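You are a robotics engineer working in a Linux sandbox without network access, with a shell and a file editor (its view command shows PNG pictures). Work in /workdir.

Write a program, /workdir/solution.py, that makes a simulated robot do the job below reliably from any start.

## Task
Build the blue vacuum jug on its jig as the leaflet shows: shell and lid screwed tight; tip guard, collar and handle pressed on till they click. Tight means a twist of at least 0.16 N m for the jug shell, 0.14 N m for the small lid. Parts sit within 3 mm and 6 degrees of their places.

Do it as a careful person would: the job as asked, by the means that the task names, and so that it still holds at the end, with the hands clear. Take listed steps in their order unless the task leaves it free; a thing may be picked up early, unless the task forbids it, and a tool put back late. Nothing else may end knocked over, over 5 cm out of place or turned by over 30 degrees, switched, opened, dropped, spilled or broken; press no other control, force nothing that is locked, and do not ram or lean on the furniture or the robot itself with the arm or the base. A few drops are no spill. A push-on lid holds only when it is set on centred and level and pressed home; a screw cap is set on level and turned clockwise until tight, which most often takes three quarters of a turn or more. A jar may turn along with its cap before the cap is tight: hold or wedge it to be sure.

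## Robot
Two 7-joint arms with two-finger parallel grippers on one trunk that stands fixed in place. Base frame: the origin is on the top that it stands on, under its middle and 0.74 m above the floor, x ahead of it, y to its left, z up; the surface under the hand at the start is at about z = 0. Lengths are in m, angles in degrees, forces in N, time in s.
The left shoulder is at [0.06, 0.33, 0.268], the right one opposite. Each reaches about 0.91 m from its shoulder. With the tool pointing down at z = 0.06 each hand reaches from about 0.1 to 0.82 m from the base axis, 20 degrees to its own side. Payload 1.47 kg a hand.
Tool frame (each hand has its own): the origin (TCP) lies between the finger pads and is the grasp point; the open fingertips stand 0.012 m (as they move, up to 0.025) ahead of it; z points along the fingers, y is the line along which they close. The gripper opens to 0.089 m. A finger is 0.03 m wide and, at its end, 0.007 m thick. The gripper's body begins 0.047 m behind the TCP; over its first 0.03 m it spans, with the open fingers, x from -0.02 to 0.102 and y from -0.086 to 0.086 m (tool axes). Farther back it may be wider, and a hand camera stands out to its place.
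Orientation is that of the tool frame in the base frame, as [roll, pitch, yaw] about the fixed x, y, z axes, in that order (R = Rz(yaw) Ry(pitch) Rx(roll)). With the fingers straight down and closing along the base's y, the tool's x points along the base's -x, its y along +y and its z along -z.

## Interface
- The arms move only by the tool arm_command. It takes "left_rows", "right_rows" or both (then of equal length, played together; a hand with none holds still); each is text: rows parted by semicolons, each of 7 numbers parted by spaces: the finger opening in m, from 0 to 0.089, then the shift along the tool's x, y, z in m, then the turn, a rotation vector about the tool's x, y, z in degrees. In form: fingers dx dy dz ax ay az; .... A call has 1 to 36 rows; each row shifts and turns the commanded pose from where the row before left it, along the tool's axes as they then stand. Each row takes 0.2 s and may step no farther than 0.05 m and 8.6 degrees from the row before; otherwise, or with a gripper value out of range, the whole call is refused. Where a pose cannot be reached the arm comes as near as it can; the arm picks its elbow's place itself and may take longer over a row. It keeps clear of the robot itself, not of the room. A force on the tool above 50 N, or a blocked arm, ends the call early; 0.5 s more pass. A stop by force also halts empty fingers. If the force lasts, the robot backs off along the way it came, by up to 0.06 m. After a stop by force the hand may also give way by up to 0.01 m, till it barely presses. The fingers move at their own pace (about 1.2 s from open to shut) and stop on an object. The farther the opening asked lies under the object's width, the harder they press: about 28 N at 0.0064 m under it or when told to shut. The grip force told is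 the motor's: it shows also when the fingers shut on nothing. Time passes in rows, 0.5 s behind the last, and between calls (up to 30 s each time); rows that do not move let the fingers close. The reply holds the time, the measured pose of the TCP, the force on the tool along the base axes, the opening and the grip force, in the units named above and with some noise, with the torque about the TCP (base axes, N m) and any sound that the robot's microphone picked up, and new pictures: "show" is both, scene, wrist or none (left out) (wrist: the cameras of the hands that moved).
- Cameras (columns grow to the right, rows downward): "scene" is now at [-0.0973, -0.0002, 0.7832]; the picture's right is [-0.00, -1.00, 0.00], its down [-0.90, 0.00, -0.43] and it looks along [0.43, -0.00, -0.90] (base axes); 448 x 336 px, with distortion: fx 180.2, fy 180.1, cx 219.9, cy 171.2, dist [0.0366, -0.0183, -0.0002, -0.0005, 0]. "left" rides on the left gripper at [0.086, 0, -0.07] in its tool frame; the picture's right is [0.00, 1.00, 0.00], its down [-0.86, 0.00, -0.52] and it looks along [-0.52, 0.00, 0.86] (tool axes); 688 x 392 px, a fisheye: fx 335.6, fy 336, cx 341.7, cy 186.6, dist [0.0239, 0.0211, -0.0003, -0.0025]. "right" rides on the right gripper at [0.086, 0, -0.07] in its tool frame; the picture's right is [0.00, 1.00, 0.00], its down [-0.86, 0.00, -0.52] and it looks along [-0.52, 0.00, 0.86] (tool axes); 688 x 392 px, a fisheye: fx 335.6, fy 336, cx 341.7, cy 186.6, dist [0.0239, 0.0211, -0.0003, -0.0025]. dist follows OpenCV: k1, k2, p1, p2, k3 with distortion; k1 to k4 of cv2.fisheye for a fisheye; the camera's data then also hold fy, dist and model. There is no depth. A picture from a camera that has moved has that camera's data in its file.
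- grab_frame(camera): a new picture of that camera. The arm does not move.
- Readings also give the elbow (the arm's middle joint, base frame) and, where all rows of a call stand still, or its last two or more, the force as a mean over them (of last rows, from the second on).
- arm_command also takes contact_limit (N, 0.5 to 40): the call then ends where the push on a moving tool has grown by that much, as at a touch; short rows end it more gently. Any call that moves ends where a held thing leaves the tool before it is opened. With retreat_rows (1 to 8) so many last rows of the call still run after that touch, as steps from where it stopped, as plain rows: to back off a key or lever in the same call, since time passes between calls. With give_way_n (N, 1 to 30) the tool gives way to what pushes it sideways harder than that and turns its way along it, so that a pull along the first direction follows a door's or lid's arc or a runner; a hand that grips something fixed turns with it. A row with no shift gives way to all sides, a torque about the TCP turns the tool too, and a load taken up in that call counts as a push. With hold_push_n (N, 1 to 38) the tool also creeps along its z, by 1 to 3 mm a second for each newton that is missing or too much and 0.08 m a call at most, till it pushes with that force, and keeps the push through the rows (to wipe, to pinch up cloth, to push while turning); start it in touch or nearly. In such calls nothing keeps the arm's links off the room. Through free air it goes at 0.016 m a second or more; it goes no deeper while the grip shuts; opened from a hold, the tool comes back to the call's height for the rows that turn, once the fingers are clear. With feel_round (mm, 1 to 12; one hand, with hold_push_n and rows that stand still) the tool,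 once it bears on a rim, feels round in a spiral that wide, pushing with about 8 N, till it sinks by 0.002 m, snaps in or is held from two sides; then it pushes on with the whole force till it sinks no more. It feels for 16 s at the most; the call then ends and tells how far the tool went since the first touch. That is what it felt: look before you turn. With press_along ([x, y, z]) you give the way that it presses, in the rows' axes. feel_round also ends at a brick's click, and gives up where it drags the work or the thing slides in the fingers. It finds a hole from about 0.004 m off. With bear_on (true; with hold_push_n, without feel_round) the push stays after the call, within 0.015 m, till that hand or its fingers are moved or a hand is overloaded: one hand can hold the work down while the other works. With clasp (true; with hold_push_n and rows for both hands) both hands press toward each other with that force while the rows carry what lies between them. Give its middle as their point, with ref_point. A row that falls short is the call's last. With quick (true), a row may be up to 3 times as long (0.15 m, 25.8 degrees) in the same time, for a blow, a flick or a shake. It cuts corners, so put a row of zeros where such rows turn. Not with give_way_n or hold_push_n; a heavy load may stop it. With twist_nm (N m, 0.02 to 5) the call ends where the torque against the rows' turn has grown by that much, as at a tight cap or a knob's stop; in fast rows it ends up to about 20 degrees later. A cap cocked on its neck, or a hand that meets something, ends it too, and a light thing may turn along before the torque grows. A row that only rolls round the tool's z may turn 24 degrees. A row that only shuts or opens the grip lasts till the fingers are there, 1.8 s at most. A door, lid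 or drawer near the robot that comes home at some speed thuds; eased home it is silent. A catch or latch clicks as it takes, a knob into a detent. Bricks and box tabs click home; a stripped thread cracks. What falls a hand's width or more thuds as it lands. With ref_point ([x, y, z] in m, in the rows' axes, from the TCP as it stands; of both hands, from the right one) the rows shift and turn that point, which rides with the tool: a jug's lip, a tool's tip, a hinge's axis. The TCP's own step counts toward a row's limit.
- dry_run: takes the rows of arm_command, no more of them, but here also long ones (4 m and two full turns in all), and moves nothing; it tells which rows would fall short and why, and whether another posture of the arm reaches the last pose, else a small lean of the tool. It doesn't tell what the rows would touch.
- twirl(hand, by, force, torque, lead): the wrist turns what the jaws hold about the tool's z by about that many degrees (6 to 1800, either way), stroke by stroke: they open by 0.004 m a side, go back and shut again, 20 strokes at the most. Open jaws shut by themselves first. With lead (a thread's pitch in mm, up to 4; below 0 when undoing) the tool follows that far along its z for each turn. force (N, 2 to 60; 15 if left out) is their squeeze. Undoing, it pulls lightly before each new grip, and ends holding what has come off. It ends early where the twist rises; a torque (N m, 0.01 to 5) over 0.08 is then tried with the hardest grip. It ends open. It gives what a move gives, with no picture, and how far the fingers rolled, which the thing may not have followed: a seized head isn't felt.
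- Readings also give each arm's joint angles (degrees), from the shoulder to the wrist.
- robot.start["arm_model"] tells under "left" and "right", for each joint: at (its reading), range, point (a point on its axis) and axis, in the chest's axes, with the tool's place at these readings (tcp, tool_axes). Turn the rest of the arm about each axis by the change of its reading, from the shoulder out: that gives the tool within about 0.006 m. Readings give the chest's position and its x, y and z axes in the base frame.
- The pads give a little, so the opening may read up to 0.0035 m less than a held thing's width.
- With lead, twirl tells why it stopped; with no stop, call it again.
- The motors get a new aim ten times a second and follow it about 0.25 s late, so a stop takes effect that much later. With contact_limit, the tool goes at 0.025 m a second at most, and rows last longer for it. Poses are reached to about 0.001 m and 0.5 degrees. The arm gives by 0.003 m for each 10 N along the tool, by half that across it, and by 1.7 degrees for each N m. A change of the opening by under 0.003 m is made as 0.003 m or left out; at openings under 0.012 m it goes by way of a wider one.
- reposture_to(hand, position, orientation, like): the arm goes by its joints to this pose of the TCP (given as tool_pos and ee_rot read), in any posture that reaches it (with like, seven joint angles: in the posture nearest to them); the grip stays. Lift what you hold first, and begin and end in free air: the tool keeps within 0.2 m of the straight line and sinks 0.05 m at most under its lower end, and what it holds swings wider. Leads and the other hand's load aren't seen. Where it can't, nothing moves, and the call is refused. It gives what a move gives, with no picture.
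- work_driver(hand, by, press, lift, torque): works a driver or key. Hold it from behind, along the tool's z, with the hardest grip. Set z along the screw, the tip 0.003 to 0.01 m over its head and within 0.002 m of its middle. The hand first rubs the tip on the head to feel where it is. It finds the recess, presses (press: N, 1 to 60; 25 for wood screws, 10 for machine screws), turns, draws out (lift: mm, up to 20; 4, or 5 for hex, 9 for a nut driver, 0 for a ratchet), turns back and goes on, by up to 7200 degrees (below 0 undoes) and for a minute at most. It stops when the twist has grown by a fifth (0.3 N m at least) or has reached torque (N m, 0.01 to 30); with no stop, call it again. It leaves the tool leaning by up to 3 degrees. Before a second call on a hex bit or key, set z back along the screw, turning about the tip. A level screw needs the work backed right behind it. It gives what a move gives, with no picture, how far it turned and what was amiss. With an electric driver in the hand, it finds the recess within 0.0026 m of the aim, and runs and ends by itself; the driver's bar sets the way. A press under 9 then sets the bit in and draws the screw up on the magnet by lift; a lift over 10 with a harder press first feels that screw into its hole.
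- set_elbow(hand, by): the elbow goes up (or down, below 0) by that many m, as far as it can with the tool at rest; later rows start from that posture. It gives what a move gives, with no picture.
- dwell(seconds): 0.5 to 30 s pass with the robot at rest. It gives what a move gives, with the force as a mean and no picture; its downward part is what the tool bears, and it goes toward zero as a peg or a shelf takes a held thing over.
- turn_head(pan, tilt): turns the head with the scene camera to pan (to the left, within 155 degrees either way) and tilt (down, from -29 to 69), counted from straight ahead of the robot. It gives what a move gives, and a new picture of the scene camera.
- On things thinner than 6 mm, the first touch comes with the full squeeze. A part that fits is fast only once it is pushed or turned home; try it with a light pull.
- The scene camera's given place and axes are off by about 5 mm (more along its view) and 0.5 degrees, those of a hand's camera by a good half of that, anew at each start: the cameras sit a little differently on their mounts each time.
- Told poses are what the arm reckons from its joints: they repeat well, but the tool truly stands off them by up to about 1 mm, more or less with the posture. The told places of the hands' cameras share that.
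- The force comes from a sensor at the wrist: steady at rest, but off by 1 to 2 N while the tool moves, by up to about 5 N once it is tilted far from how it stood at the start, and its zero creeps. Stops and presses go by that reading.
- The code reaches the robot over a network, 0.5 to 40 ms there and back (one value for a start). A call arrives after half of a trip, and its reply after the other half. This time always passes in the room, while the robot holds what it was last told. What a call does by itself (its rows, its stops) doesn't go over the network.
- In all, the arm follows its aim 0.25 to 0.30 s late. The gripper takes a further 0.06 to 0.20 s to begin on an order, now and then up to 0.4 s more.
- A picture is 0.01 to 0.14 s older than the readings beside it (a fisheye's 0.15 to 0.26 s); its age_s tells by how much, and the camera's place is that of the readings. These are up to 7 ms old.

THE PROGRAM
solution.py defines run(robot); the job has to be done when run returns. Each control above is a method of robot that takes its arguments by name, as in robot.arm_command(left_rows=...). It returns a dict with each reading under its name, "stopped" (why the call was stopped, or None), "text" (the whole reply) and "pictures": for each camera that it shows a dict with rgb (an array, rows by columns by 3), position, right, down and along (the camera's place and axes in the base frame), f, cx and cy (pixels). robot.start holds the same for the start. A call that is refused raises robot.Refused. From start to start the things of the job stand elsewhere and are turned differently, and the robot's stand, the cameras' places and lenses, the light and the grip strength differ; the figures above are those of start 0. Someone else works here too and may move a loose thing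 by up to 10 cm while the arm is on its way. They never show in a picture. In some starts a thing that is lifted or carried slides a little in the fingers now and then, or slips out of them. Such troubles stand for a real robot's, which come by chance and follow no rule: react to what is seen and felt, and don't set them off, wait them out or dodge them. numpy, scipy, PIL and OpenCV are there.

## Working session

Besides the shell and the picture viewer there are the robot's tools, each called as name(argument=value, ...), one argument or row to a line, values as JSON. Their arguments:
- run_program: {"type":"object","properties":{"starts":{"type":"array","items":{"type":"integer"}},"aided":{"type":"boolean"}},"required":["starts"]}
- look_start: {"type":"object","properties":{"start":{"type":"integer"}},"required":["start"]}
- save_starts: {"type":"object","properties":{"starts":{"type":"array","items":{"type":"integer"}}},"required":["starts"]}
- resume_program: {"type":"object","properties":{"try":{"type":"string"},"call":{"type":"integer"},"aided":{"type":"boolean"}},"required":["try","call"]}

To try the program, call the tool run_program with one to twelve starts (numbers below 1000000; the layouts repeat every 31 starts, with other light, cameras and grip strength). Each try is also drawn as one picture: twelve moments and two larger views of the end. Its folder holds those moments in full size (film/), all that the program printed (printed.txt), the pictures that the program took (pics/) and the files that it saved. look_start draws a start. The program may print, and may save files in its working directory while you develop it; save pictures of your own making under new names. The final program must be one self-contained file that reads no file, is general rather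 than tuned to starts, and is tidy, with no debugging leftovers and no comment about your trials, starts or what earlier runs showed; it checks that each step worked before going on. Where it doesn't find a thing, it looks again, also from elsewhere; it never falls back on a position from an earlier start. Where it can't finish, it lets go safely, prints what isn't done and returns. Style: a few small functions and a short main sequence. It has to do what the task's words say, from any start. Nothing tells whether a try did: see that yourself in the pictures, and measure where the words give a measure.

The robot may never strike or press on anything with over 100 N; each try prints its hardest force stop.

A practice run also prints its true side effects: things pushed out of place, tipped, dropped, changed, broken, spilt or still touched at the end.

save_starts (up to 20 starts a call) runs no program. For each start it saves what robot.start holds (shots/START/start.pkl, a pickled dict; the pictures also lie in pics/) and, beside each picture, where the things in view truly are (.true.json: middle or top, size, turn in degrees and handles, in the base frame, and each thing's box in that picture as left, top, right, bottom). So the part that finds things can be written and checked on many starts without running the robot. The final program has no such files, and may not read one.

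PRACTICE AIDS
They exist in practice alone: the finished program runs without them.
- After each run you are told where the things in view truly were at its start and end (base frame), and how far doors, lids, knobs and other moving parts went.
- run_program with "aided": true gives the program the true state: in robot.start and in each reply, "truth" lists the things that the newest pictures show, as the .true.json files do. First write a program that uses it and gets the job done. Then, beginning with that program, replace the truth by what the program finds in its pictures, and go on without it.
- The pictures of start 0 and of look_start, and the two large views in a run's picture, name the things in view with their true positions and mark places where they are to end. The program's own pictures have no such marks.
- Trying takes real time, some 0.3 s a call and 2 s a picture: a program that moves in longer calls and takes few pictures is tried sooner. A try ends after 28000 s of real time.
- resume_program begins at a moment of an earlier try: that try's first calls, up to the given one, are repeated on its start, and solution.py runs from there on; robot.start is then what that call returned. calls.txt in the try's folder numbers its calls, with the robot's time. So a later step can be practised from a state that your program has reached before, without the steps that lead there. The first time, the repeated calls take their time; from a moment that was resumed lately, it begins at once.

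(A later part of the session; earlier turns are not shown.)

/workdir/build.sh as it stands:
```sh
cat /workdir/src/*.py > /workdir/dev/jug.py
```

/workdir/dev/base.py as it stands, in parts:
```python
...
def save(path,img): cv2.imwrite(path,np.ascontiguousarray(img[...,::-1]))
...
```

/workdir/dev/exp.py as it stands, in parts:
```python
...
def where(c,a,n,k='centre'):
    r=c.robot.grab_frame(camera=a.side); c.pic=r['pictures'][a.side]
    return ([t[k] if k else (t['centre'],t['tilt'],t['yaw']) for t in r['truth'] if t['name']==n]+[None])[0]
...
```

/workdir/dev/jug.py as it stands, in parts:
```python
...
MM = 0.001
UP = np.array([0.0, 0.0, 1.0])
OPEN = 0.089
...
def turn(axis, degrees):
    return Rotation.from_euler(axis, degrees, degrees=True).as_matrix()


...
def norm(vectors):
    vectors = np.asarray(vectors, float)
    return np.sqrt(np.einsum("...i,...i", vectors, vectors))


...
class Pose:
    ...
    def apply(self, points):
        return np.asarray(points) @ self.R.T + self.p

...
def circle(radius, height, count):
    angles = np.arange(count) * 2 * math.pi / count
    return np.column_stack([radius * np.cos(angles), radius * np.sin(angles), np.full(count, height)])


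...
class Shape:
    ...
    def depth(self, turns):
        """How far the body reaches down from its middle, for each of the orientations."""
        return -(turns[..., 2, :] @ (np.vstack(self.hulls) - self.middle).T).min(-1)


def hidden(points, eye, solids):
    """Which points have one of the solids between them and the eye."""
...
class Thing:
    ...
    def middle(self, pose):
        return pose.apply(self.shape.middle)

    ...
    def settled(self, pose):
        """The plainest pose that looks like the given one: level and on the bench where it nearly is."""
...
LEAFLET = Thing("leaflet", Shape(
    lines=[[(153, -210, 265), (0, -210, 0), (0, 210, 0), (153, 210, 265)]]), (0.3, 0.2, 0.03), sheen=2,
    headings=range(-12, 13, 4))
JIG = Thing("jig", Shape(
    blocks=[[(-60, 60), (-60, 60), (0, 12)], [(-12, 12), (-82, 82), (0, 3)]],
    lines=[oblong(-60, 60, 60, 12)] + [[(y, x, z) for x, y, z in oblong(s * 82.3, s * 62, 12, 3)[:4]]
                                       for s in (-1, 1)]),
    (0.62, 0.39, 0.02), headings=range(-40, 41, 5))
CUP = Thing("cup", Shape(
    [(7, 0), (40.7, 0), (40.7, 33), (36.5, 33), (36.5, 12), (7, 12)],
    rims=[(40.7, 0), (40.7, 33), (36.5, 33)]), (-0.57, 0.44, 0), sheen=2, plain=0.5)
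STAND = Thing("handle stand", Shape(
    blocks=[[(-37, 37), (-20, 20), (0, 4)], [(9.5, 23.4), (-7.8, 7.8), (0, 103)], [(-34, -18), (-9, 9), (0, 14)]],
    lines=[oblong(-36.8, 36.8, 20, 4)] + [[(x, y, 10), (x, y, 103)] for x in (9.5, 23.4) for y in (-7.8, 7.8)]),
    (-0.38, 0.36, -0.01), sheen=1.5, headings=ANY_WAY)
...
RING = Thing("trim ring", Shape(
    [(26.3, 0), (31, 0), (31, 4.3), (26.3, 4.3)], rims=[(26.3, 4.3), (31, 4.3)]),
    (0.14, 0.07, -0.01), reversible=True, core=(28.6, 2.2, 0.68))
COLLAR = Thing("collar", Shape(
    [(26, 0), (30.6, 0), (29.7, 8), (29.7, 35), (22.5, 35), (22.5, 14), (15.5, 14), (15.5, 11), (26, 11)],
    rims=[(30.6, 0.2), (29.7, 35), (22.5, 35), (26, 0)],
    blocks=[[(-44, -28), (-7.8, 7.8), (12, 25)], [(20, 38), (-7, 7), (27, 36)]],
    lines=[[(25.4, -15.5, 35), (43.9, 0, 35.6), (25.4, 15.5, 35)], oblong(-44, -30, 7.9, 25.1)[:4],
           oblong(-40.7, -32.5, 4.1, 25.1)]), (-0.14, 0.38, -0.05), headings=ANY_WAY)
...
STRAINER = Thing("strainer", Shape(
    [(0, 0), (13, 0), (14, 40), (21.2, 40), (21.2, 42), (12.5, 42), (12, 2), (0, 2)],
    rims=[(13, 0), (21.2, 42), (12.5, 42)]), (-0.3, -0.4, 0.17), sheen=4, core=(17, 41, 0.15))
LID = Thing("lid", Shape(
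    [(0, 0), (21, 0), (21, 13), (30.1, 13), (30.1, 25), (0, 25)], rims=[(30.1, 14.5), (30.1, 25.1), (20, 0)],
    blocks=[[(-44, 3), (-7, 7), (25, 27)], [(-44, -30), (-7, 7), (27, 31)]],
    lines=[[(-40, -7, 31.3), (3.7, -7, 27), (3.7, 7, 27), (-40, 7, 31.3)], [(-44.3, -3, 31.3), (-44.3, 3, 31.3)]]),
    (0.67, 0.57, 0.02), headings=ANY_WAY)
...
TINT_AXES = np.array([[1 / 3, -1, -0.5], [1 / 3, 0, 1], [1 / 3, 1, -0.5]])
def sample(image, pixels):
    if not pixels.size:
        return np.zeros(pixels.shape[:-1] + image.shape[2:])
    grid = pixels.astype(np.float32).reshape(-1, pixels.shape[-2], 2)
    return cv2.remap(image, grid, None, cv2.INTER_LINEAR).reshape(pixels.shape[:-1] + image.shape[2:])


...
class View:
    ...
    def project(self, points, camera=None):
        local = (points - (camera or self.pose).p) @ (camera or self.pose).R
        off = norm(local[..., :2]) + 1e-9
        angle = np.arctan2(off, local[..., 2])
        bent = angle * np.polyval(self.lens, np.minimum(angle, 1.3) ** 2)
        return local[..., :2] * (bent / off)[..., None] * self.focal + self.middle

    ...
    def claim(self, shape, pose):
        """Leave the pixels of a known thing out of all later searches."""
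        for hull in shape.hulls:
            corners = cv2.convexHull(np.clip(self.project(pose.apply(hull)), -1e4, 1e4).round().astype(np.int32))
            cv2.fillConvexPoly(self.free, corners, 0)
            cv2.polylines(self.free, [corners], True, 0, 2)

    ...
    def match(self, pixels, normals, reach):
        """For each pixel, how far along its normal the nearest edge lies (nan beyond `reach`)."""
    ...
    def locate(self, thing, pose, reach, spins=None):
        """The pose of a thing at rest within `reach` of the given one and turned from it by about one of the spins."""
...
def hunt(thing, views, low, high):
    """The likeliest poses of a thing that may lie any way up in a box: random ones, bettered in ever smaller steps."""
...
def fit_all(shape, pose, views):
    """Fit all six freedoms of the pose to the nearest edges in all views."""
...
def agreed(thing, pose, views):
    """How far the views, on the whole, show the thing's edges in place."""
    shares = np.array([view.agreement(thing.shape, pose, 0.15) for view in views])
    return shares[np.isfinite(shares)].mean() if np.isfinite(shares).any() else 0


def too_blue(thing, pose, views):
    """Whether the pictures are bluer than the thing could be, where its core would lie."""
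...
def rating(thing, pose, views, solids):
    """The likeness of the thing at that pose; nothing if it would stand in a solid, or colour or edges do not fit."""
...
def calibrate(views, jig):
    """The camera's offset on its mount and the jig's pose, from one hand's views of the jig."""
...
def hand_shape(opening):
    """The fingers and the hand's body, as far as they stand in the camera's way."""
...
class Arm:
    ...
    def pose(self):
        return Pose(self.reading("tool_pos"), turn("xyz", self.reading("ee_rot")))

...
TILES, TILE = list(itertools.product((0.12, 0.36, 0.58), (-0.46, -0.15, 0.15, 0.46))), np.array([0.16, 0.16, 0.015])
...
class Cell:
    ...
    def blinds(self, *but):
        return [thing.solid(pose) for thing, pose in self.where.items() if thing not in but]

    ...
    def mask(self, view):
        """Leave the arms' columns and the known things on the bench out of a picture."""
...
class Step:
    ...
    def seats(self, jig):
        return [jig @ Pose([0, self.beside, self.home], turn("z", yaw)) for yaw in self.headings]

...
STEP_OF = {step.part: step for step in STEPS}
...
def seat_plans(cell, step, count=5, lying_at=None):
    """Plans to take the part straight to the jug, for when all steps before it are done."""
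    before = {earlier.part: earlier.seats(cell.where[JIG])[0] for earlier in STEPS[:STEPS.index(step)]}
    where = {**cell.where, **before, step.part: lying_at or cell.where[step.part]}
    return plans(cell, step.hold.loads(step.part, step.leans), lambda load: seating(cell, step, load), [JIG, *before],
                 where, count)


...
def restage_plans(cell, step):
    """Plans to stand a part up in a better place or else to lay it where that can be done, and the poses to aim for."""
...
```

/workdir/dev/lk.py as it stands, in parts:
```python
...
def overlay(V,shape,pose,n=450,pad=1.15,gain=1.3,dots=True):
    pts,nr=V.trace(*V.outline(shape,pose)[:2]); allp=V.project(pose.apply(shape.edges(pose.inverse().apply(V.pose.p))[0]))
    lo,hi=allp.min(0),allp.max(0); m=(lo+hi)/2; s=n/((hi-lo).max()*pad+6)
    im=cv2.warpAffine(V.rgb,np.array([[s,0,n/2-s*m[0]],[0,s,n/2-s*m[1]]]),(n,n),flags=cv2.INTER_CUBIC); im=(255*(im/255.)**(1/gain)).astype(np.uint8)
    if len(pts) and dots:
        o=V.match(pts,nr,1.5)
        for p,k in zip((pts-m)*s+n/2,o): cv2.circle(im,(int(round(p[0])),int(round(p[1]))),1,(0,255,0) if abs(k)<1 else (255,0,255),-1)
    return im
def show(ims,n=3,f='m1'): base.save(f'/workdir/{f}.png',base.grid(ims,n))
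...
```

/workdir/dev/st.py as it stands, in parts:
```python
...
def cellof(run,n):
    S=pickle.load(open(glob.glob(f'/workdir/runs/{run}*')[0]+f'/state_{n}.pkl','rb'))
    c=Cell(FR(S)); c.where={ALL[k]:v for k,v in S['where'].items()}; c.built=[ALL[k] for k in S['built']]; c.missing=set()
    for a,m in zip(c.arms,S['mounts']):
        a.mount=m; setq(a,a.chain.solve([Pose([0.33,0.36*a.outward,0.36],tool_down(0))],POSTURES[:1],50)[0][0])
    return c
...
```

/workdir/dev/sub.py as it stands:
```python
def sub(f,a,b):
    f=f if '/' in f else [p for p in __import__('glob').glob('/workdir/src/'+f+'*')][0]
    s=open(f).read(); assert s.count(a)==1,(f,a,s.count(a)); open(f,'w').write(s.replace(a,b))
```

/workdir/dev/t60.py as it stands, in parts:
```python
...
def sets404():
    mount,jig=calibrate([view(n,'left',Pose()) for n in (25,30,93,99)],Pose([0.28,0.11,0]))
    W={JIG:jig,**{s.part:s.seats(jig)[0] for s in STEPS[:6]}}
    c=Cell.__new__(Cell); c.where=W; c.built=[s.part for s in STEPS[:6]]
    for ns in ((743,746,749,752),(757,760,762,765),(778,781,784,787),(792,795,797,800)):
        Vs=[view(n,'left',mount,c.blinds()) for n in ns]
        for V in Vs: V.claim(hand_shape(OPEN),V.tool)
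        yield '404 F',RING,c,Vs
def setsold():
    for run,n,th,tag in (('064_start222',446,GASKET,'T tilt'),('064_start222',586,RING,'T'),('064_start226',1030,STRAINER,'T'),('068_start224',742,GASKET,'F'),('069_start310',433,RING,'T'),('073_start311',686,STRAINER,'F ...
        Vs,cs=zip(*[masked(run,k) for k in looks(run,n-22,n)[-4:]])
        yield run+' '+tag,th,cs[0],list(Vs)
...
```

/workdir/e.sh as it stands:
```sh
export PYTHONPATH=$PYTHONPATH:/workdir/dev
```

```bash
cd /workdir && . ./e.sh && cd dev && cat > t63.py <<'E'
from t60 import *
def blue(thing,pose,views):
    radius, height, most = thing.core
    points, blues = pose.apply(circle(radius, height, 36) * MM), []
    for view in views:
        tones = sample(view.tone, view.project(points[~hidden(points, view.pose.p, view.blinds)]))
        blues += list((tones - view.bench_tone) @ TINT_AXES[:, 1])
    return len(blues),np.percentile(blues or [9],[25,50,65,75]).round(2)
jug.too_blue=lambda *a:False
for tag,th,c,Vs in itertools.chain(sets404(),setsold()):
    if not th.core or '073' in tag: continue
    step=STEP_OF[th]; seat=step.seats(c.where[JIG])[0]
    half=np.array([0.04,0.04,(step.clear+0.02-step.home)/2]); middle=seat.p+(half[2]+th.shape.middle[2]-th.shape.depth(seat.R))*UP
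    poses=[V.locate(th,seat,0.003) for V in Vs]+hunt(th,Vs,middle-half,middle+half)
    poses=[fit_all(th.shape,p,Vs) for p in poses]
    solids=[*c.blinds(STAND,LEAFLET),lambda p:p[...,2]]
    r=[rating(th,p,Vs,solids) for p in poses]; print(tag,th.name)
    for i in np.argsort(r)[::-1][:5]:
        if r[i]>0: print('    rating %.2f'%r[i],((th.middle(poses[i])-th.middle(seat))*1000).round(1),'t%.0f'%poses[i].tilt,blue(th,poses[i],Vs))
E
time python t63.py
```

```text
404 F trim ring
    rating 0.32 [ 4.8 -6.1 12.1] t156 (144, array([0.18, 0.52, 0.71, 0.79]))
    rating 0.26 [-0.3  0.1  0.9] t177 (92, array([0.78, 0.84, 0.86, 0.87]))
404 F trim ring
    rating 0.36 [ 5.4 -5.7 12.6] t156 (144, array([0.07, 0.48, 0.74, 0.79]))
    rating 0.33 [ 5.3 -5.6 12.7] t156 (144, array([0.07, 0.48, 0.72, 0.79]))
    rating 0.31 [-0.4 -8.6 12. ] t150 (140, array([0.09, 0.46, 0.68, 0.79]))
404 F trim ring
    rating 0.32 [ 7.9  1.5 11.3] t154 (144, array([0.18, 0.48, 0.63, 0.73]))
    rating 0.31 [ 5.  -5.7 12.7] t157 (144, array([0.13, 0.51, 0.74, 0.79]))
404 F trim ring
    rating 0.40 [ 0.3 -0.1 -0.1] t2 (89, array([0.79, 0.87, 0.87, 0.88]))
    rating 0.34 [ 6.  -5.  11.9] t156 (144, array([0.09, 0.5 , 0.72, 0.78]))
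064_start222 T trim ring
    rating 0.59 [ 1.1  0.3 -0.2] t1 (108, array([0.49, 0.52, 0.56, 0.61]))
    rating 0.59 [ 1.2  0.2 -0.1] t1 (107, array([0.49, 0.53, 0.56, 0.6 ]))
    rating 0.58 [ 1.2  0.2 -0.1] t2 (107, array([0.49, 0.52, 0.57, 0.6 ]))
    rating 0.57 [ 1.2  0.2 -0.1] t2 (108, array([0.49, 0.53, 0.56, 0.61]))
    rating 0.57 [ 1.2  0.2 -0.3] t1 (107, array([0.49, 0.53, 0.56, 0.61]))
064_start226 T strainer
    rating 0.46 [-0.8  0.4  0.3] t1 (139, array([-0.43, -0.39, -0.21, -0.  ]))
    rating 0.46 [-0.8  0.4  0.3] t1 (139, array([-0.43, -0.39, -0.21, -0.  ]))
    rating 0.45 [-0.8  0.3  0.3] t1 (139, array([-0.43, -0.39, -0.21, -0.  ]))
    rating 0.45 [-0.8  0.3  0.3] t1 (139, array([-0.43, -0.39, -0.21, -0.  ]))
    rating 0.45 [-0.8  0.4  0.4] t0 (139, array([-0.43, -0.4 , -0.21, -0.02]))
069_start310 T trim ring
    rating 0.56 [-0.9  0.8  0.3] t1 (92, array([0.48, 0.5 , 0.52, 0.54]))
    rating 0.54 [-0.8  0.8  0.3] t1 (90, array([0.48, 0.5 , 0.51, 0.53]))
    rating 0.54 [-0.8  0.8  0.3] t1 (91, array([0.48, 0.5 , 0.51, 0.54]))
    rating 0.53 [-0.8  0.8  0.3] t1 (91, array([0.48, 0.5 , 0.52, 0.53]))
    rating 0.53 [-0.8  0.8  0.3] t1 (91, array([0.48, 0.5 , 0.51, 0.53]))
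084_start348 F strainer
    rating 0.29 [-0.8 -0.6  4. ] t2 (144, array([0.51, 0.53, 0.54, 0.54]))
real	0m45.312s
user	1m3.493s
sys	0m0.405s
```

```bash
cd /workdir && . ./e.sh && cd dev && python - <<'E'
from sub import sub
sub('2','''core=(17, 41, 0.15))''','''core=(17, 41, 0.35))''')
sub('3','''    return bool(blues) and np.median(blues) > most''','''    return bool(blues) and np.percentile(blues, 75) > most''')
sub('3','''    """Whether the pictures are bluer than the thing could be, where its core would lie."""''','''    """Whether the pictures are bluer than the thing could be, along a quarter of where its core would lie."""''')
E
cd .. && sh build.sh; grep -E " scan .* h0.04 " runs/0[4-8]*/log.txt | sed 's/runs.//; s/.log.txt//' | cut -c1-170 | grep -vE "ring|gasket|strainer|cushion|base cap"; echo; echo phantoms anywhere:; python - <<'E'
import re,glob,numpy as np
for f in sorted(glob.glob('/workdir/runs/0[6-8]*/log.txt')):
    for l in open(f):
        m=re.match(r' *(\d+) +\d+s scan (.*?) at .* h(\S+) \[(-?[\d.]+).*\| err \[(.*?)\] truth',l)
        if m and float(m.group(4))>0.25 and np.linalg.norm(np.array(m.group(5).split(),float))>15: print(f.split('/')[3],l.strip()[:160])
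E
```

```text
061_start134:275  583s scan tip guard at [0.28 0.06 0.04] h0.04 [0.49, 0.45, 0.43, 0.4] [309.6  50.8  29.3] t89.9 y-51.5 | err [ 0.2 -0.6  0.3] truth t90 y-53.0
062_start176:503 1457s scan handle at [0.28 0.17 0.1 ] h0.04 [0.0, 0.0, 0.0, 0.0] [278.4 159.7  67. ] t3.3 y-19.8 | err [  37.9 -126.5  123.4] truth t90 y178.0
062_start183:298  905s scan liner at [ 0.28 -0.09  0.04] h0.04 [0.59, 0.58, 0.58, 0.58] [277.4 -90.9  26.2] t0.3 y-0.2 | err [-0.4 -0.6  0.1] truth t0 y42.0
064_start220:552 1143s scan liner at [0.23 0.11 0.04] h0.04 [0.56, 0.54, 0.0, 0.0] [227.   87.4  25.6] t5.1 y-99.9 | err [-0.7  0.4  0.2] truth t5 y12.0
064_start220:666 1331s scan shell at [0.23 0.11 0.1 ] h0.04 [0.37, 0.35, 0.34, 0.33] [229.5 109.9  29.5] t0.4 y-1.7 | err [-0.1 -0.4  0.7] truth t0 y69.0
064_start223:573 1302s scan handle at [0.23 0.12 0.1 ] h0.04 [0.19, 0.0, 0.0, 0.0] [231.8 106.9  68.2] t5.0 y-88.0 | err [ 1.   4.4 -1.6] truth t15 y-90.0
064_start224:397  895s scan liner at [0.28 0.11 0.04] h0.04 [0.54, 0.54, 0.54, 0.54] [280.3 109.6  26. ] t0.2 y18.6 | err [ 0.1 -0.3 -0.1] truth t0 y149.0
064_start226:235  647s scan tip guard at [0.28 0.01 0.04] h0.04 [0.67, 0.66, 0.66, 0.66] [279.7  10.   22.6] t2.9 y-160.4 | err [-0.2 -0.2 -0.9] truth t0 y-47.0
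064_start226:592 1249s scan liner at [0.28 0.01 0.04] h0.04 [0.4, 0.0, 0.0, 0.0] [294.8  30.3  26.4] t5.2 y146.6 | err [ 4.4 -0.   1.1] truth t5 y108.0
064_start227:267  671s scan tip guard at [0.28 0.06 0.04] h0.04 [0.67, 0.58, 0.57, 0.0] [293.5  50.2  22. ] t1.6 y32.6 | err [ 0.4  0.1 -0.4] truth t0 y-52.0
064_start228:234  599s scan tip guard at [0.28 0.01 0.04] h0.04 [0.67, 0.66, 0.66, 0.66] [280.9  10.6  23. ] t3.4 y153.3 | err [ 1.   0.3 -0.4] truth t0 y64.0
064_start228:414  926s scan shell at [0.28 0.01 0.1 ] h0.04 [0.42, 0.35, 0.34, 0.33] [280.8  11.2  29.9] t0.2 y74.7 | err [1.  1.1 1.1] truth t0 y23.0
064_start229:426  946s scan liner at [0.28 0.16 0.04] h0.04 [0.62, 0.62, 0.61, 0.61] [280.1 160.5  26.1] t0.1 y7.6 | err [-0.9 -0.4 -0. ] truth t0 y-44.0
080_start320:257  506s scan handle at [0.28 0.12 0.1 ] h0.04 [0.44, 0.31, 0.0, 0.0] [333.8 141.7   8.1] t79.9 y-58.7 | err [0.6 0.6 1.3] truth t77 y-57.0
082_start334:318  813s scan tip guard at [0.28 0.01 0.04] h0.04 [0.34, 0.34, 0.33, 0.31] [300.9 -32.3  28.5] t79.1 y-117.4 | err [177.4  42.6  23.5] truth t0 y-40.0
085_start357:342  997s scan shell at [0.28 0.01 0.1 ] h0.04 [0.41, 0.0, 0.0, 0.0] [278.    3.4  46.2] t7.4 y95.6 | err [ 0.3  0.9 -0.2] truth t8 y38.0

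phantoms anywhere:
064_start221 123  397s scan tip guard at [0.22 0.21 0.02] h0.16 [0.34, 0.32, 0.0, 0.0] [290.3 205.3  42. ] t108.3 y74.3 | err [244.1 -29.6  34.3] truth t0 y-51.0
064_start221 167  499s scan tip guard at [0.36 0.16 0.02] h0.16 [0.31, 0.26, 0.23, 0.0] [282.5  80.4  10.4] t88.7 y-0.2 | err [ 241.7 -150.     4.5] truth t0 y-51.0
064_start221 182  531s scan tip guard at [0.28 0.09 0.  ] h0.015 [0.31, 0.28, 0.0, 0.0] [276.   82.2   6.2] t93.6 y7.9 | err [ 235.1 -159.3   -0.1] truth t0 y-51.0
064_start221 230  628s scan tip guard at [0.32 0.31 0.  ] h0.015 [0.34, 0.33, 0.31, 0.08] [334.  294.   12.1] t107.6 y80.3 | err [298.3  57.4   4.5] truth t0 y-51.0
064_start221 262  696s scan tip guard at [ 0.12 -0.14  0.02] h0.16 [0.31, 0.27, 0.25, 0.24] [275.  -61.6   9.3] t51.3 y-102.4 | err [ 238.4 -297.6    6.8] truth t0 y-51.0
064_start222 616 1386s scan trim ring at [0.28 0.21 0.02] h0.16 [0.28, 0.26, 0.25, 0.23] [321.3 212.9  52.9] t88.2 y112.9 | err [ 43.4   3.5 -93. ] truth t0 y135.0
064_start222 631 1412s scan trim ring at [0.32 0.21 0.02] h0.015 [0.27, 0.26, 0.18, 0.0] [343.  224.3  33. ] t92.5 y71.7 | err [  60.8   14.3 -113.1] truth t0 y135.0
064_start222 658 1456s scan trim ring at [0.36 0.36 0.02] h0.16 [0.39, 0.33, 0.31, 0.0] [299.1 268.3  30.6] t100.4 y-141.3 | err [  19.1   60.4 -115.8] truth t0 y135.0
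064_start222 673 1481s scan trim ring at [ 0.3   0.27 -0.  ] h0.015 [0.32, 0.0, 0.0, 0.0] [303.8 269.7  33.8] t96.8 y4.4 | err [  23.8   57.6 -112.5] truth t0 y135.0
064_start222 688 1503s scan trim ring at [0.12 0.06 0.02] h0.16 [0.26, 0.0, 0.0, 0.0] [-12.   30.7  36.9] t87.9 y-5.1 | err [-291.8 -177.1 -109. ] truth t0 y135.0
064_start222 706 1530s scan trim ring at [0.58 0.06 0.02] h0.16 [0.32, 0.0, 0.0, 0.0] [686.6  -9.2  41.7] t77.5 y80.8 | err [ 408.7 -219.2 -103.8] truth t0 y135.0
064_start222 724 1560s scan trim ring at [ 0.69 -0.01  0.01] h0.015 [0.31, 0.0, 0.0, 0.0] [710.1  13.   45.1] t84.5 y99.0 | err [ 427.9 -197.  -100.7] truth t0 y135.0
064_start222 768 1631s scan trim ring at [0.36 0.67 0.02] h0.16 [0.34, 0.32, 0.31, 0.0] [387.4 823.9  22.6] t63.1 y8.2 | err [ 107.4  615.9 -122.4] truth t0 y135.0
064_start222 781 1653s scan trim ring at [ 0.12 -0.25  0.02] h0.16 [0.43, 0.43, 0.42, 0.42] [ 167.3 -410.2   29. ] t121.4 y-38.4 | err [-112.7 -618.4 -118.1] truth t0 y135.0
064_start222 808 1695s scan trim ring at [0.12 0.67 0.02] h0.16 [0.29, 0.28, 0.0, 0.0] [142.1 821.6  23.3] t48.7 y162.4 | err [-137.7  613.2 -121.2] truth t0 y135.0
064_start222 820 1713s scan trim ring at [0.14 0.82 0.  ] h0.015 [0.68, 0.68, 0.68, 0.68] [128.8 824.6  49.1] t113.6 y-147.1 | err [-151.2  612.6  -97.8] truth t0 y135.0
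068_start224 783 1272s scan gasket at [ 0.36 -0.04  0.02] h0.16 [0.31, 0.0, 0.0, 0.0] [342.1 -39.5   8.8] t3.3 y-126.5 | err [  49.3 -150.3  -20.7] truth t22 y-142.0
068_start224 798 1296s scan gasket at [ 0.34 -0.04  0.01] h0.015 [0.3, 0.29, 0.29, 0.28] [342.2 -39.9   7.7] t4.2 y-169.7 | err [  49.3 -150.6  -21.9] truth t22 y-142.0
068_start224 806 1312s scan gasket at [0.12 0.26 0.02] h0.16 [0.32, 0.29, 0.28, 0.14] [223.6 116.9  31.6] t100.3 y93.6 | err [-64.    6.   -4.4] truth t22 y-142.0
068_start224 836 1364s scan gasket at [ 0.12 -0.04  0.02] h0.16 [0.26, 0.0, 0.0, 0.0] [254.2  74.9  24.8] t49.9 y-99.9 | err [-36.1 -32.8  -6.6] truth t22 y-142.0
079_start321 575 1157s scan handle at [ 0.67 -0.59 -0.  ] h0.015 [0.31, 0.28, 0.27, 0.27] [ 613.3 -610.9   28. ] t91.9 y-85.0 | err [ -0.3 -10.5  42.8] truth t90 y-180.0
079_start323 292  605s scan handle at [0.12 0.16 0.02] h0.16 [0.26, 0.23, 0.2, 0.0] [66.9 30.6 76.7] t114.8 y-27.8 | err [-484.9  277.6   41.7] truth t90 y119.0
082_start334 318  813s scan tip guard at [0.28 0.01 0.04] h0.04 [0.34, 0.34, 0.33, 0.31] [300.9 -32.3  28.5] t79.1 y-117.4 | err [177.4  42.6  23.5] truth t0 y-40.0
084_start348 535 1473s scan strainer at [0.28 0.11 0.17] h0.04 [0.29, 0.0, 0.0, 0.0] [278.4 109.8 133. ] t2.0 y-4.7 | err [ -1.9 456.9 137. ] truth t79 y-175.0
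087_start388 825 2058s scan handle at [0.12 0.16 0.02] h0.16 [0.28, 0.25, 0.19, 0.16] [65.4 30.1 78.3] t115.4 y-29.4 | err [-499.2  345.3   42.6] truth t90 y-84.0
```

```bash
cd /workdir && . ./e.sh && cd dev && cat > t64.py <<'E'
from t60 import *
from st import cellof
mount,jig=calibrate([view(n,'left',Pose()) for n in (25,30,93,99)],Pose([0.28,0.11,0]))
c=cellof('087_start390',[int(f.split('_')[-1][:-4]) for f in sorted(glob.glob('/workdir/runs/087_start390/state_*.pkl'),key=lambda f:int(f.split('_')[-1][:-4]))][6])
print([t.name for t in c.built],{t.name:p.p.round(3) for t,p in c.where.items()})
c.where[STRAINER]=Pose([0.365,-0.067,0]); c.where[COLLAR]=Pose([0.155,-0.128,0],turn('z',179)); c.where[LID]=Pose([0.395,-0.272,0],turn('z',-138)); del c.where[RING]; del c.where[CUP]
Vs=[view(n,'left',mount,c.blinds()) for n in (727,730,732,736)]
for V in Vs: V.claim(hand_shape(OPEN),V.tool); c.mask(V)
m=np.array([0.3,0.05,0.015])
poses=[fit_all(RING.shape,p,Vs) for p in hunt(RING,Vs,m-TILE,m+TILE)]
solids=[*c.blinds(STAND,LEAFLET),lambda p:p[...,2]]
r=[rating(RING,p,Vs,solids) for p in poses]
for p,x in zip(poses,r): print(round(x,2),round(agreed(RING,p,Vs),2),too_blue(RING,p,Vs),RING.middle(p).round(3),round(p.tilt))
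p=poses[np.argmax(r)]; show([overlay(V,RING.shape,p,n=330,pad=1.8) for V in Vs],4)
c.where[RING]=RING.settled(p)
print(len(seat_plans(c,STEP_OF[RING])),len(restage_plans(c,STEP_OF[RING])[0]),len(restage_plans(c,STEP_OF[STRAINER])[0]))
E
time python t64.py
```

```text
['base cap', 'tip guard', 'cushion', 'liner', 'gasket', 'shell'] {'jig': array([0.28, 0.11, 0.  ]), 'leaflet': array([0.474, 0.137, 0.   ]), 'trim ring': array([ 0.41 , -0.242,  0.   ]), 'collar': array([ 0.326, -0.051,  0.   ]), 'handle stand': array([ 0.416, -0.147,  0.   ]), 'handle': array([ 0.416, -0.15 ,  0.   ]), 'cup': array([0.41 , 0.381, 0.   ]), 'strainer': array([ 0.48, -0.39,  0.  ]), 'lid': array([ 0.16, -0.09, -0.  ]), 'base cap': array([0.28 , 0.11 , 0.012]), 'tip guard': array([0.28 , 0.11 , 0.022]), 'cushion': array([0.28 , 0.11 , 0.022]), 'liner': array([0.281, 0.109, 0.026]), 'gasket': array([0.28 , 0.11 , 0.153]), 'shell': array([0.28 , 0.11 , 0.024])}
0.34 0.57 False [ 0.341 -0.058  0.027] 55
0.25 0.57 False [ 0.337 -0.057  0.028] 134
0.0 0.4 False [0.339 0.089 0.03 ] 100
0 0.42 False [0.312 0.142 0.03 ] 89
0.24 0.42 False [0.334 0.125 0.033] 80
0.22 0.41 False [0.334 0.086 0.029] 80
5 5 5
real	0m17.102s
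user	0m20.402s
sys	0m0.313s
```

View /workdir/m1.png

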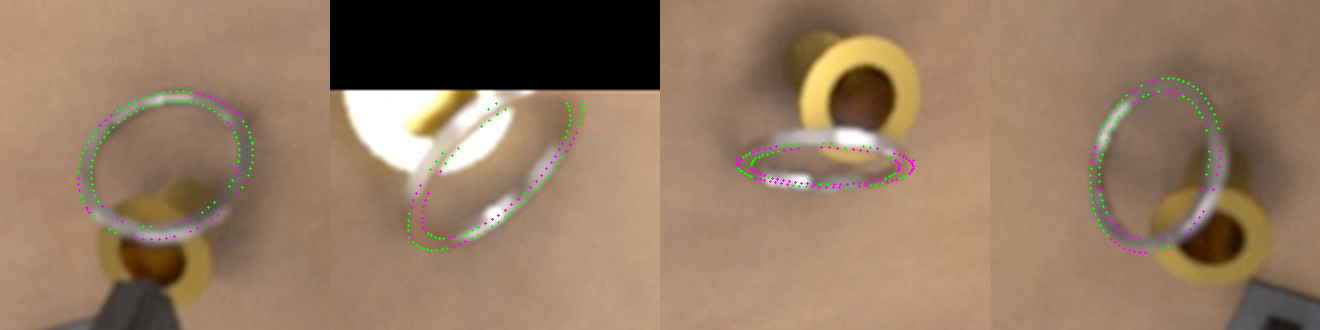

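```bash
cd /workdir && cat > dev/sheet.py <<'E'
import glob,json,sys,numpy as np
from PIL import Image,ImageDraw
run,a,b=sys.argv[1],int(sys.argv[2]),int(sys.argv[3])
n=lambda f:int(f.split('/')[-1].split('_')[0])
fs=[f for f in sorted(glob.glob(f'/workdir/runs/{run}/pics/*.png'),key=n) if a<n(f)<b]
W,H=344,196
im=Image.new('RGB',(W*5,H*((len(fs)+4)//5)))
for i,f in enumerate(fs):
    p=Image.open(f).resize((W,H)); ImageDraw.Draw(p).text((3,3),f.split('/')[-1],fill='yellow'); im.paste(p,(i%5*W,i//5*H))
im.save('/tmp/a.png'); print(im.size,len(fs))
E
grep -n dwell runs/089_start401/calls.txt; python dev/sheet.py 089_start401 400 600
```

```text
404:404 624.2 s dwell
(1720, 1372) 34
```

View /tmp/a.png

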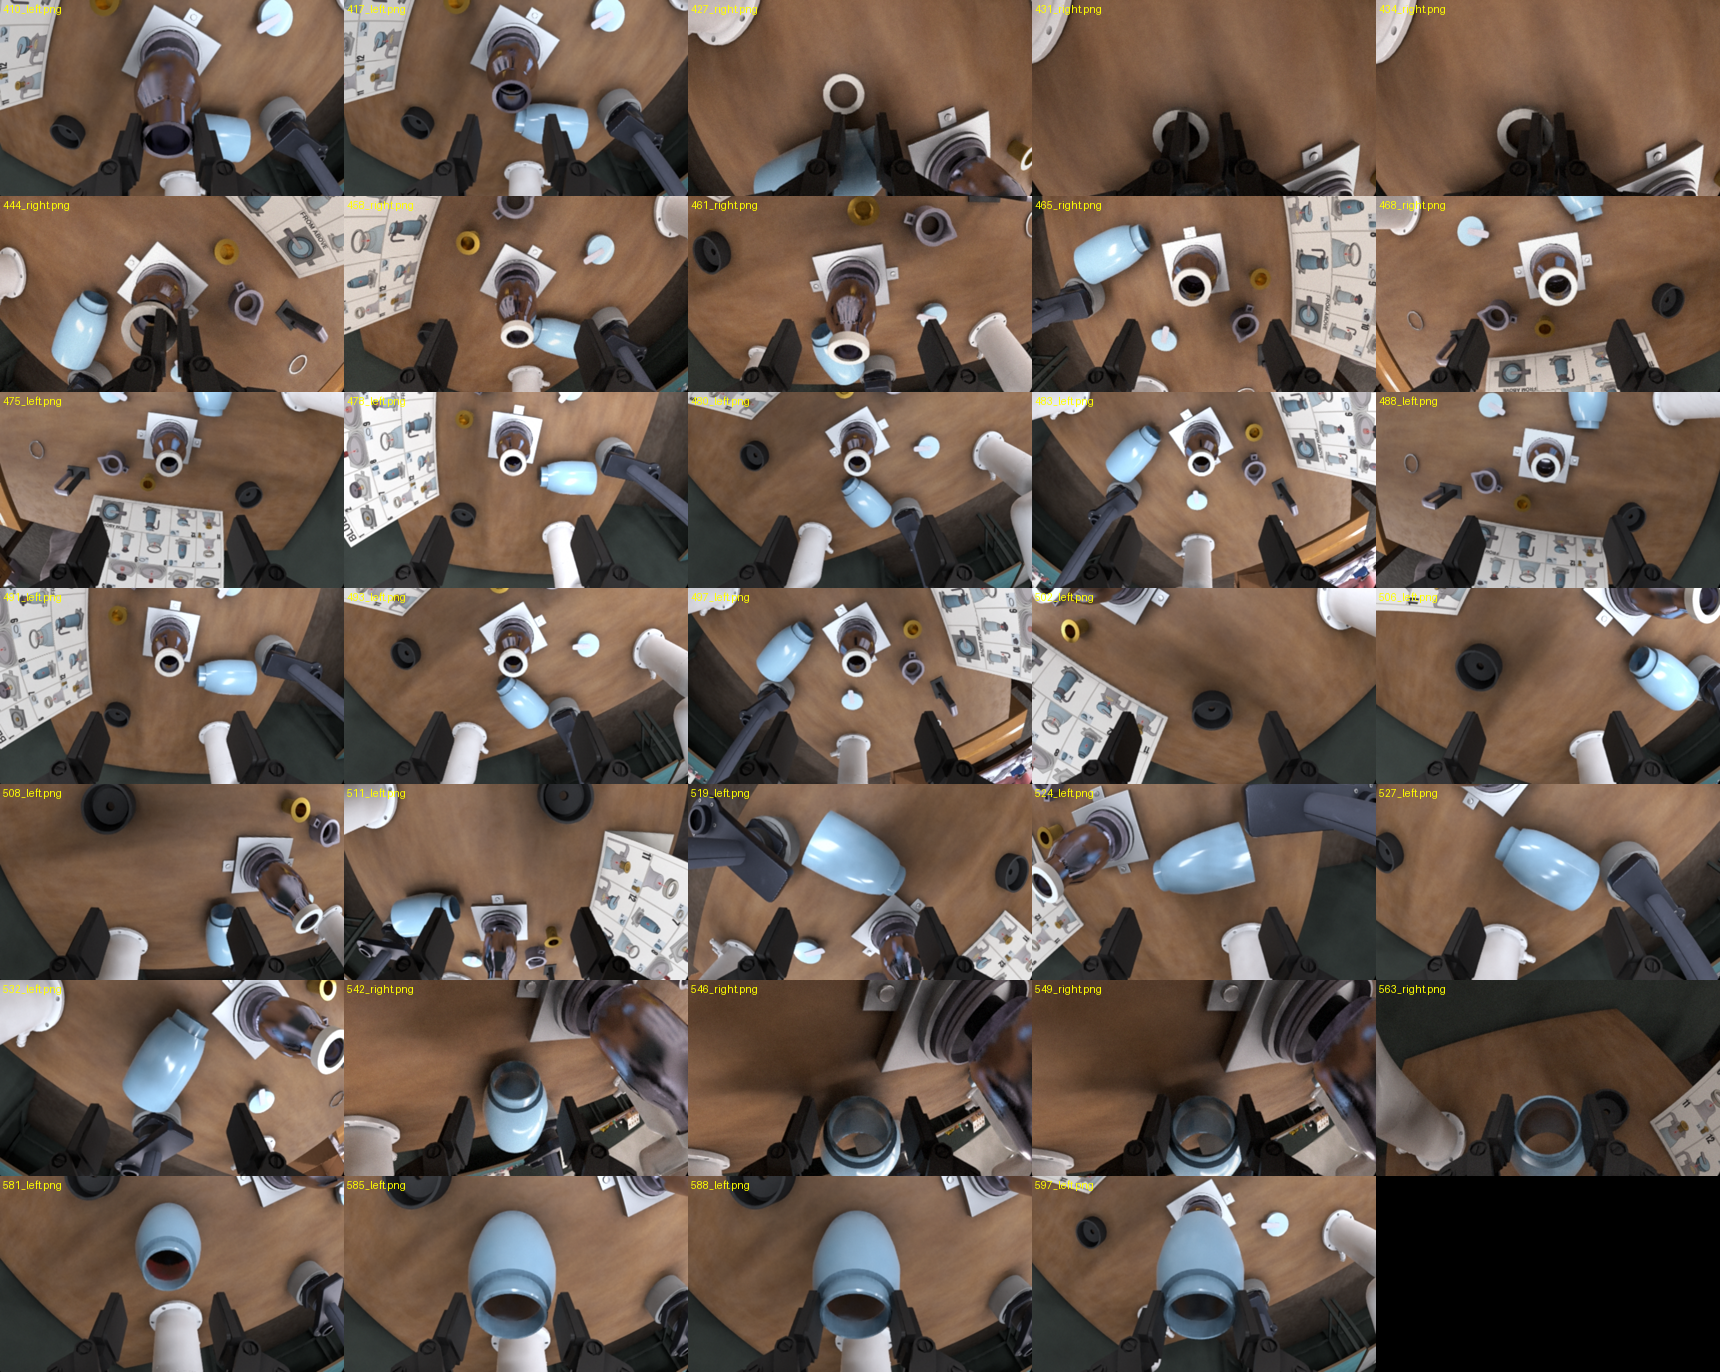

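```bash
cd /workdir && . ./e.sh && sh build.sh && awk 'length>120' dev/jug.py | head && wc -l dev/jug.py && diff dev/jug.py dev/final_candidate.py
```

```text
2151 dev/jug.py
252,253c252
<     of its edges that a picture of it shows, and `likely` the likeness that ends a hunt for it. Where edges of the jug
<     could pass for it, `core` gives the radius and height of a circle inside it, and how blue that may look."""
---
>     of its edges that a picture of it shows, and `likely` the likeness that ends a hunt for it."""
263d261
<     core: tuple = ()
332c330
<     (0.14, 0.07, -0.01), reversible=True, core=(28.6, 2.2, 0.68))
---
>     (0.14, 0.07, -0.01), reversible=True)
348c346
<     rims=[(13, 0), (21.2, 42), (12.5, 42)]), (-0.3, -0.4, 0.17), sheen=4, core=(17, 41, 0.35))
---
>     rims=[(13, 0), (21.2, 42), (12.5, 42)]), (-0.3, -0.4, 0.17), sheen=4)
699,708d696
< def too_blue(thing, pose, views):
<     """Whether the pictures are bluer than the thing could be, along a quarter of where its core would lie."""
<     radius, height, most = thing.core
<     points, blues = pose.apply(circle(radius, height, 36) * MM), []
<     for view in views:
<         tones = sample(view.tone, view.project(points[~hidden(points, view.pose.p, view.blinds)]))
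<         blues += list((tones - view.bench_tone) @ TINT_AXES[:, 1])
<     return bool(blues) and np.percentile(blues, 75) > most
< 
< 
710c698
<     """The likeness of the thing at that pose; nothing if it would stand in a solid, or colour or edges do not fit."""
---
>     """The likeness of the thing at that pose; nothing if it would stand in a solid or its edges are not there."""
713,714d700
<         return 0
<     if thing.core and too_blue(thing, pose, views):
```

```bash
cd /workdir && cp dev/jug.py solution.py && cp dev/jug.py dev/final_candidate2.py && python -c "import ast;ast.parse(open('solution.py').read())" && sed -n 690,730p solution.py
```

```text
    return pose


def agreed(thing, pose, views):
    """How far the views, on the whole, show the thing's edges in place."""
    shares = np.array([view.agreement(thing.shape, pose, 0.15) for view in views])
    return shares[np.isfinite(shares)].mean() if np.isfinite(shares).any() else 0


def too_blue(thing, pose, views):
    """Whether the pictures are bluer than the thing could be, along a quarter of where its core would lie."""
    radius, height, most = thing.core
    points, blues = pose.apply(circle(radius, height, 36) * MM), []
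    for view in views:
        tones = sample(view.tone, view.project(points[~hidden(points, view.pose.p, view.blinds)]))
        blues += list((tones - view.bench_tone) @ TINT_AXES[:, 1])
    return bool(blues) and np.percentile(blues, 75) > most


def rating(thing, pose, views, solids):
    """The likeness of the thing at that pose; nothing if it would stand in a solid, or colour or edges do not fit."""
    points = pose.apply(np.vstack(thing.shape.hulls))
    if np.percentile(np.min([solid(points) for solid in solids], 0), 5) < -2.5 * MM:
        return 0
    if thing.core and too_blue(thing, pose, views):
        return 0
    likeness = np.mean([view.likeness(thing.shape, thing.middle(pose)[None], pose.R[None], 0.8 * MM) for view in views])
    return likeness * (agreed(thing, pose, views) > 0.4)


def calibrate(views, jig):
    """The camera's offset on its mount and the jig's pose, from one hand's views of the jig."""
    def state(x):
        return (nudged(Pose([0, 0, 0]), x[:6] * [3 * MM, 3 * MM, 5 * MM, 0.3, 0.3, 0.3]),
                nudged(jig, x[6:] * [5 * MM, 5 * MM, 0.5 * MM, 0.1, 0.1, 1]))

    def errors(x):
        mount, pose = state(x)
        return np.concatenate([misfit(pose, view.told @ mount) for misfit, view in zip(misfits, views)])

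    loose = np.array([3 * MM, 3 * MM, 6 * MM, 0.5, 0.5, 1])
```

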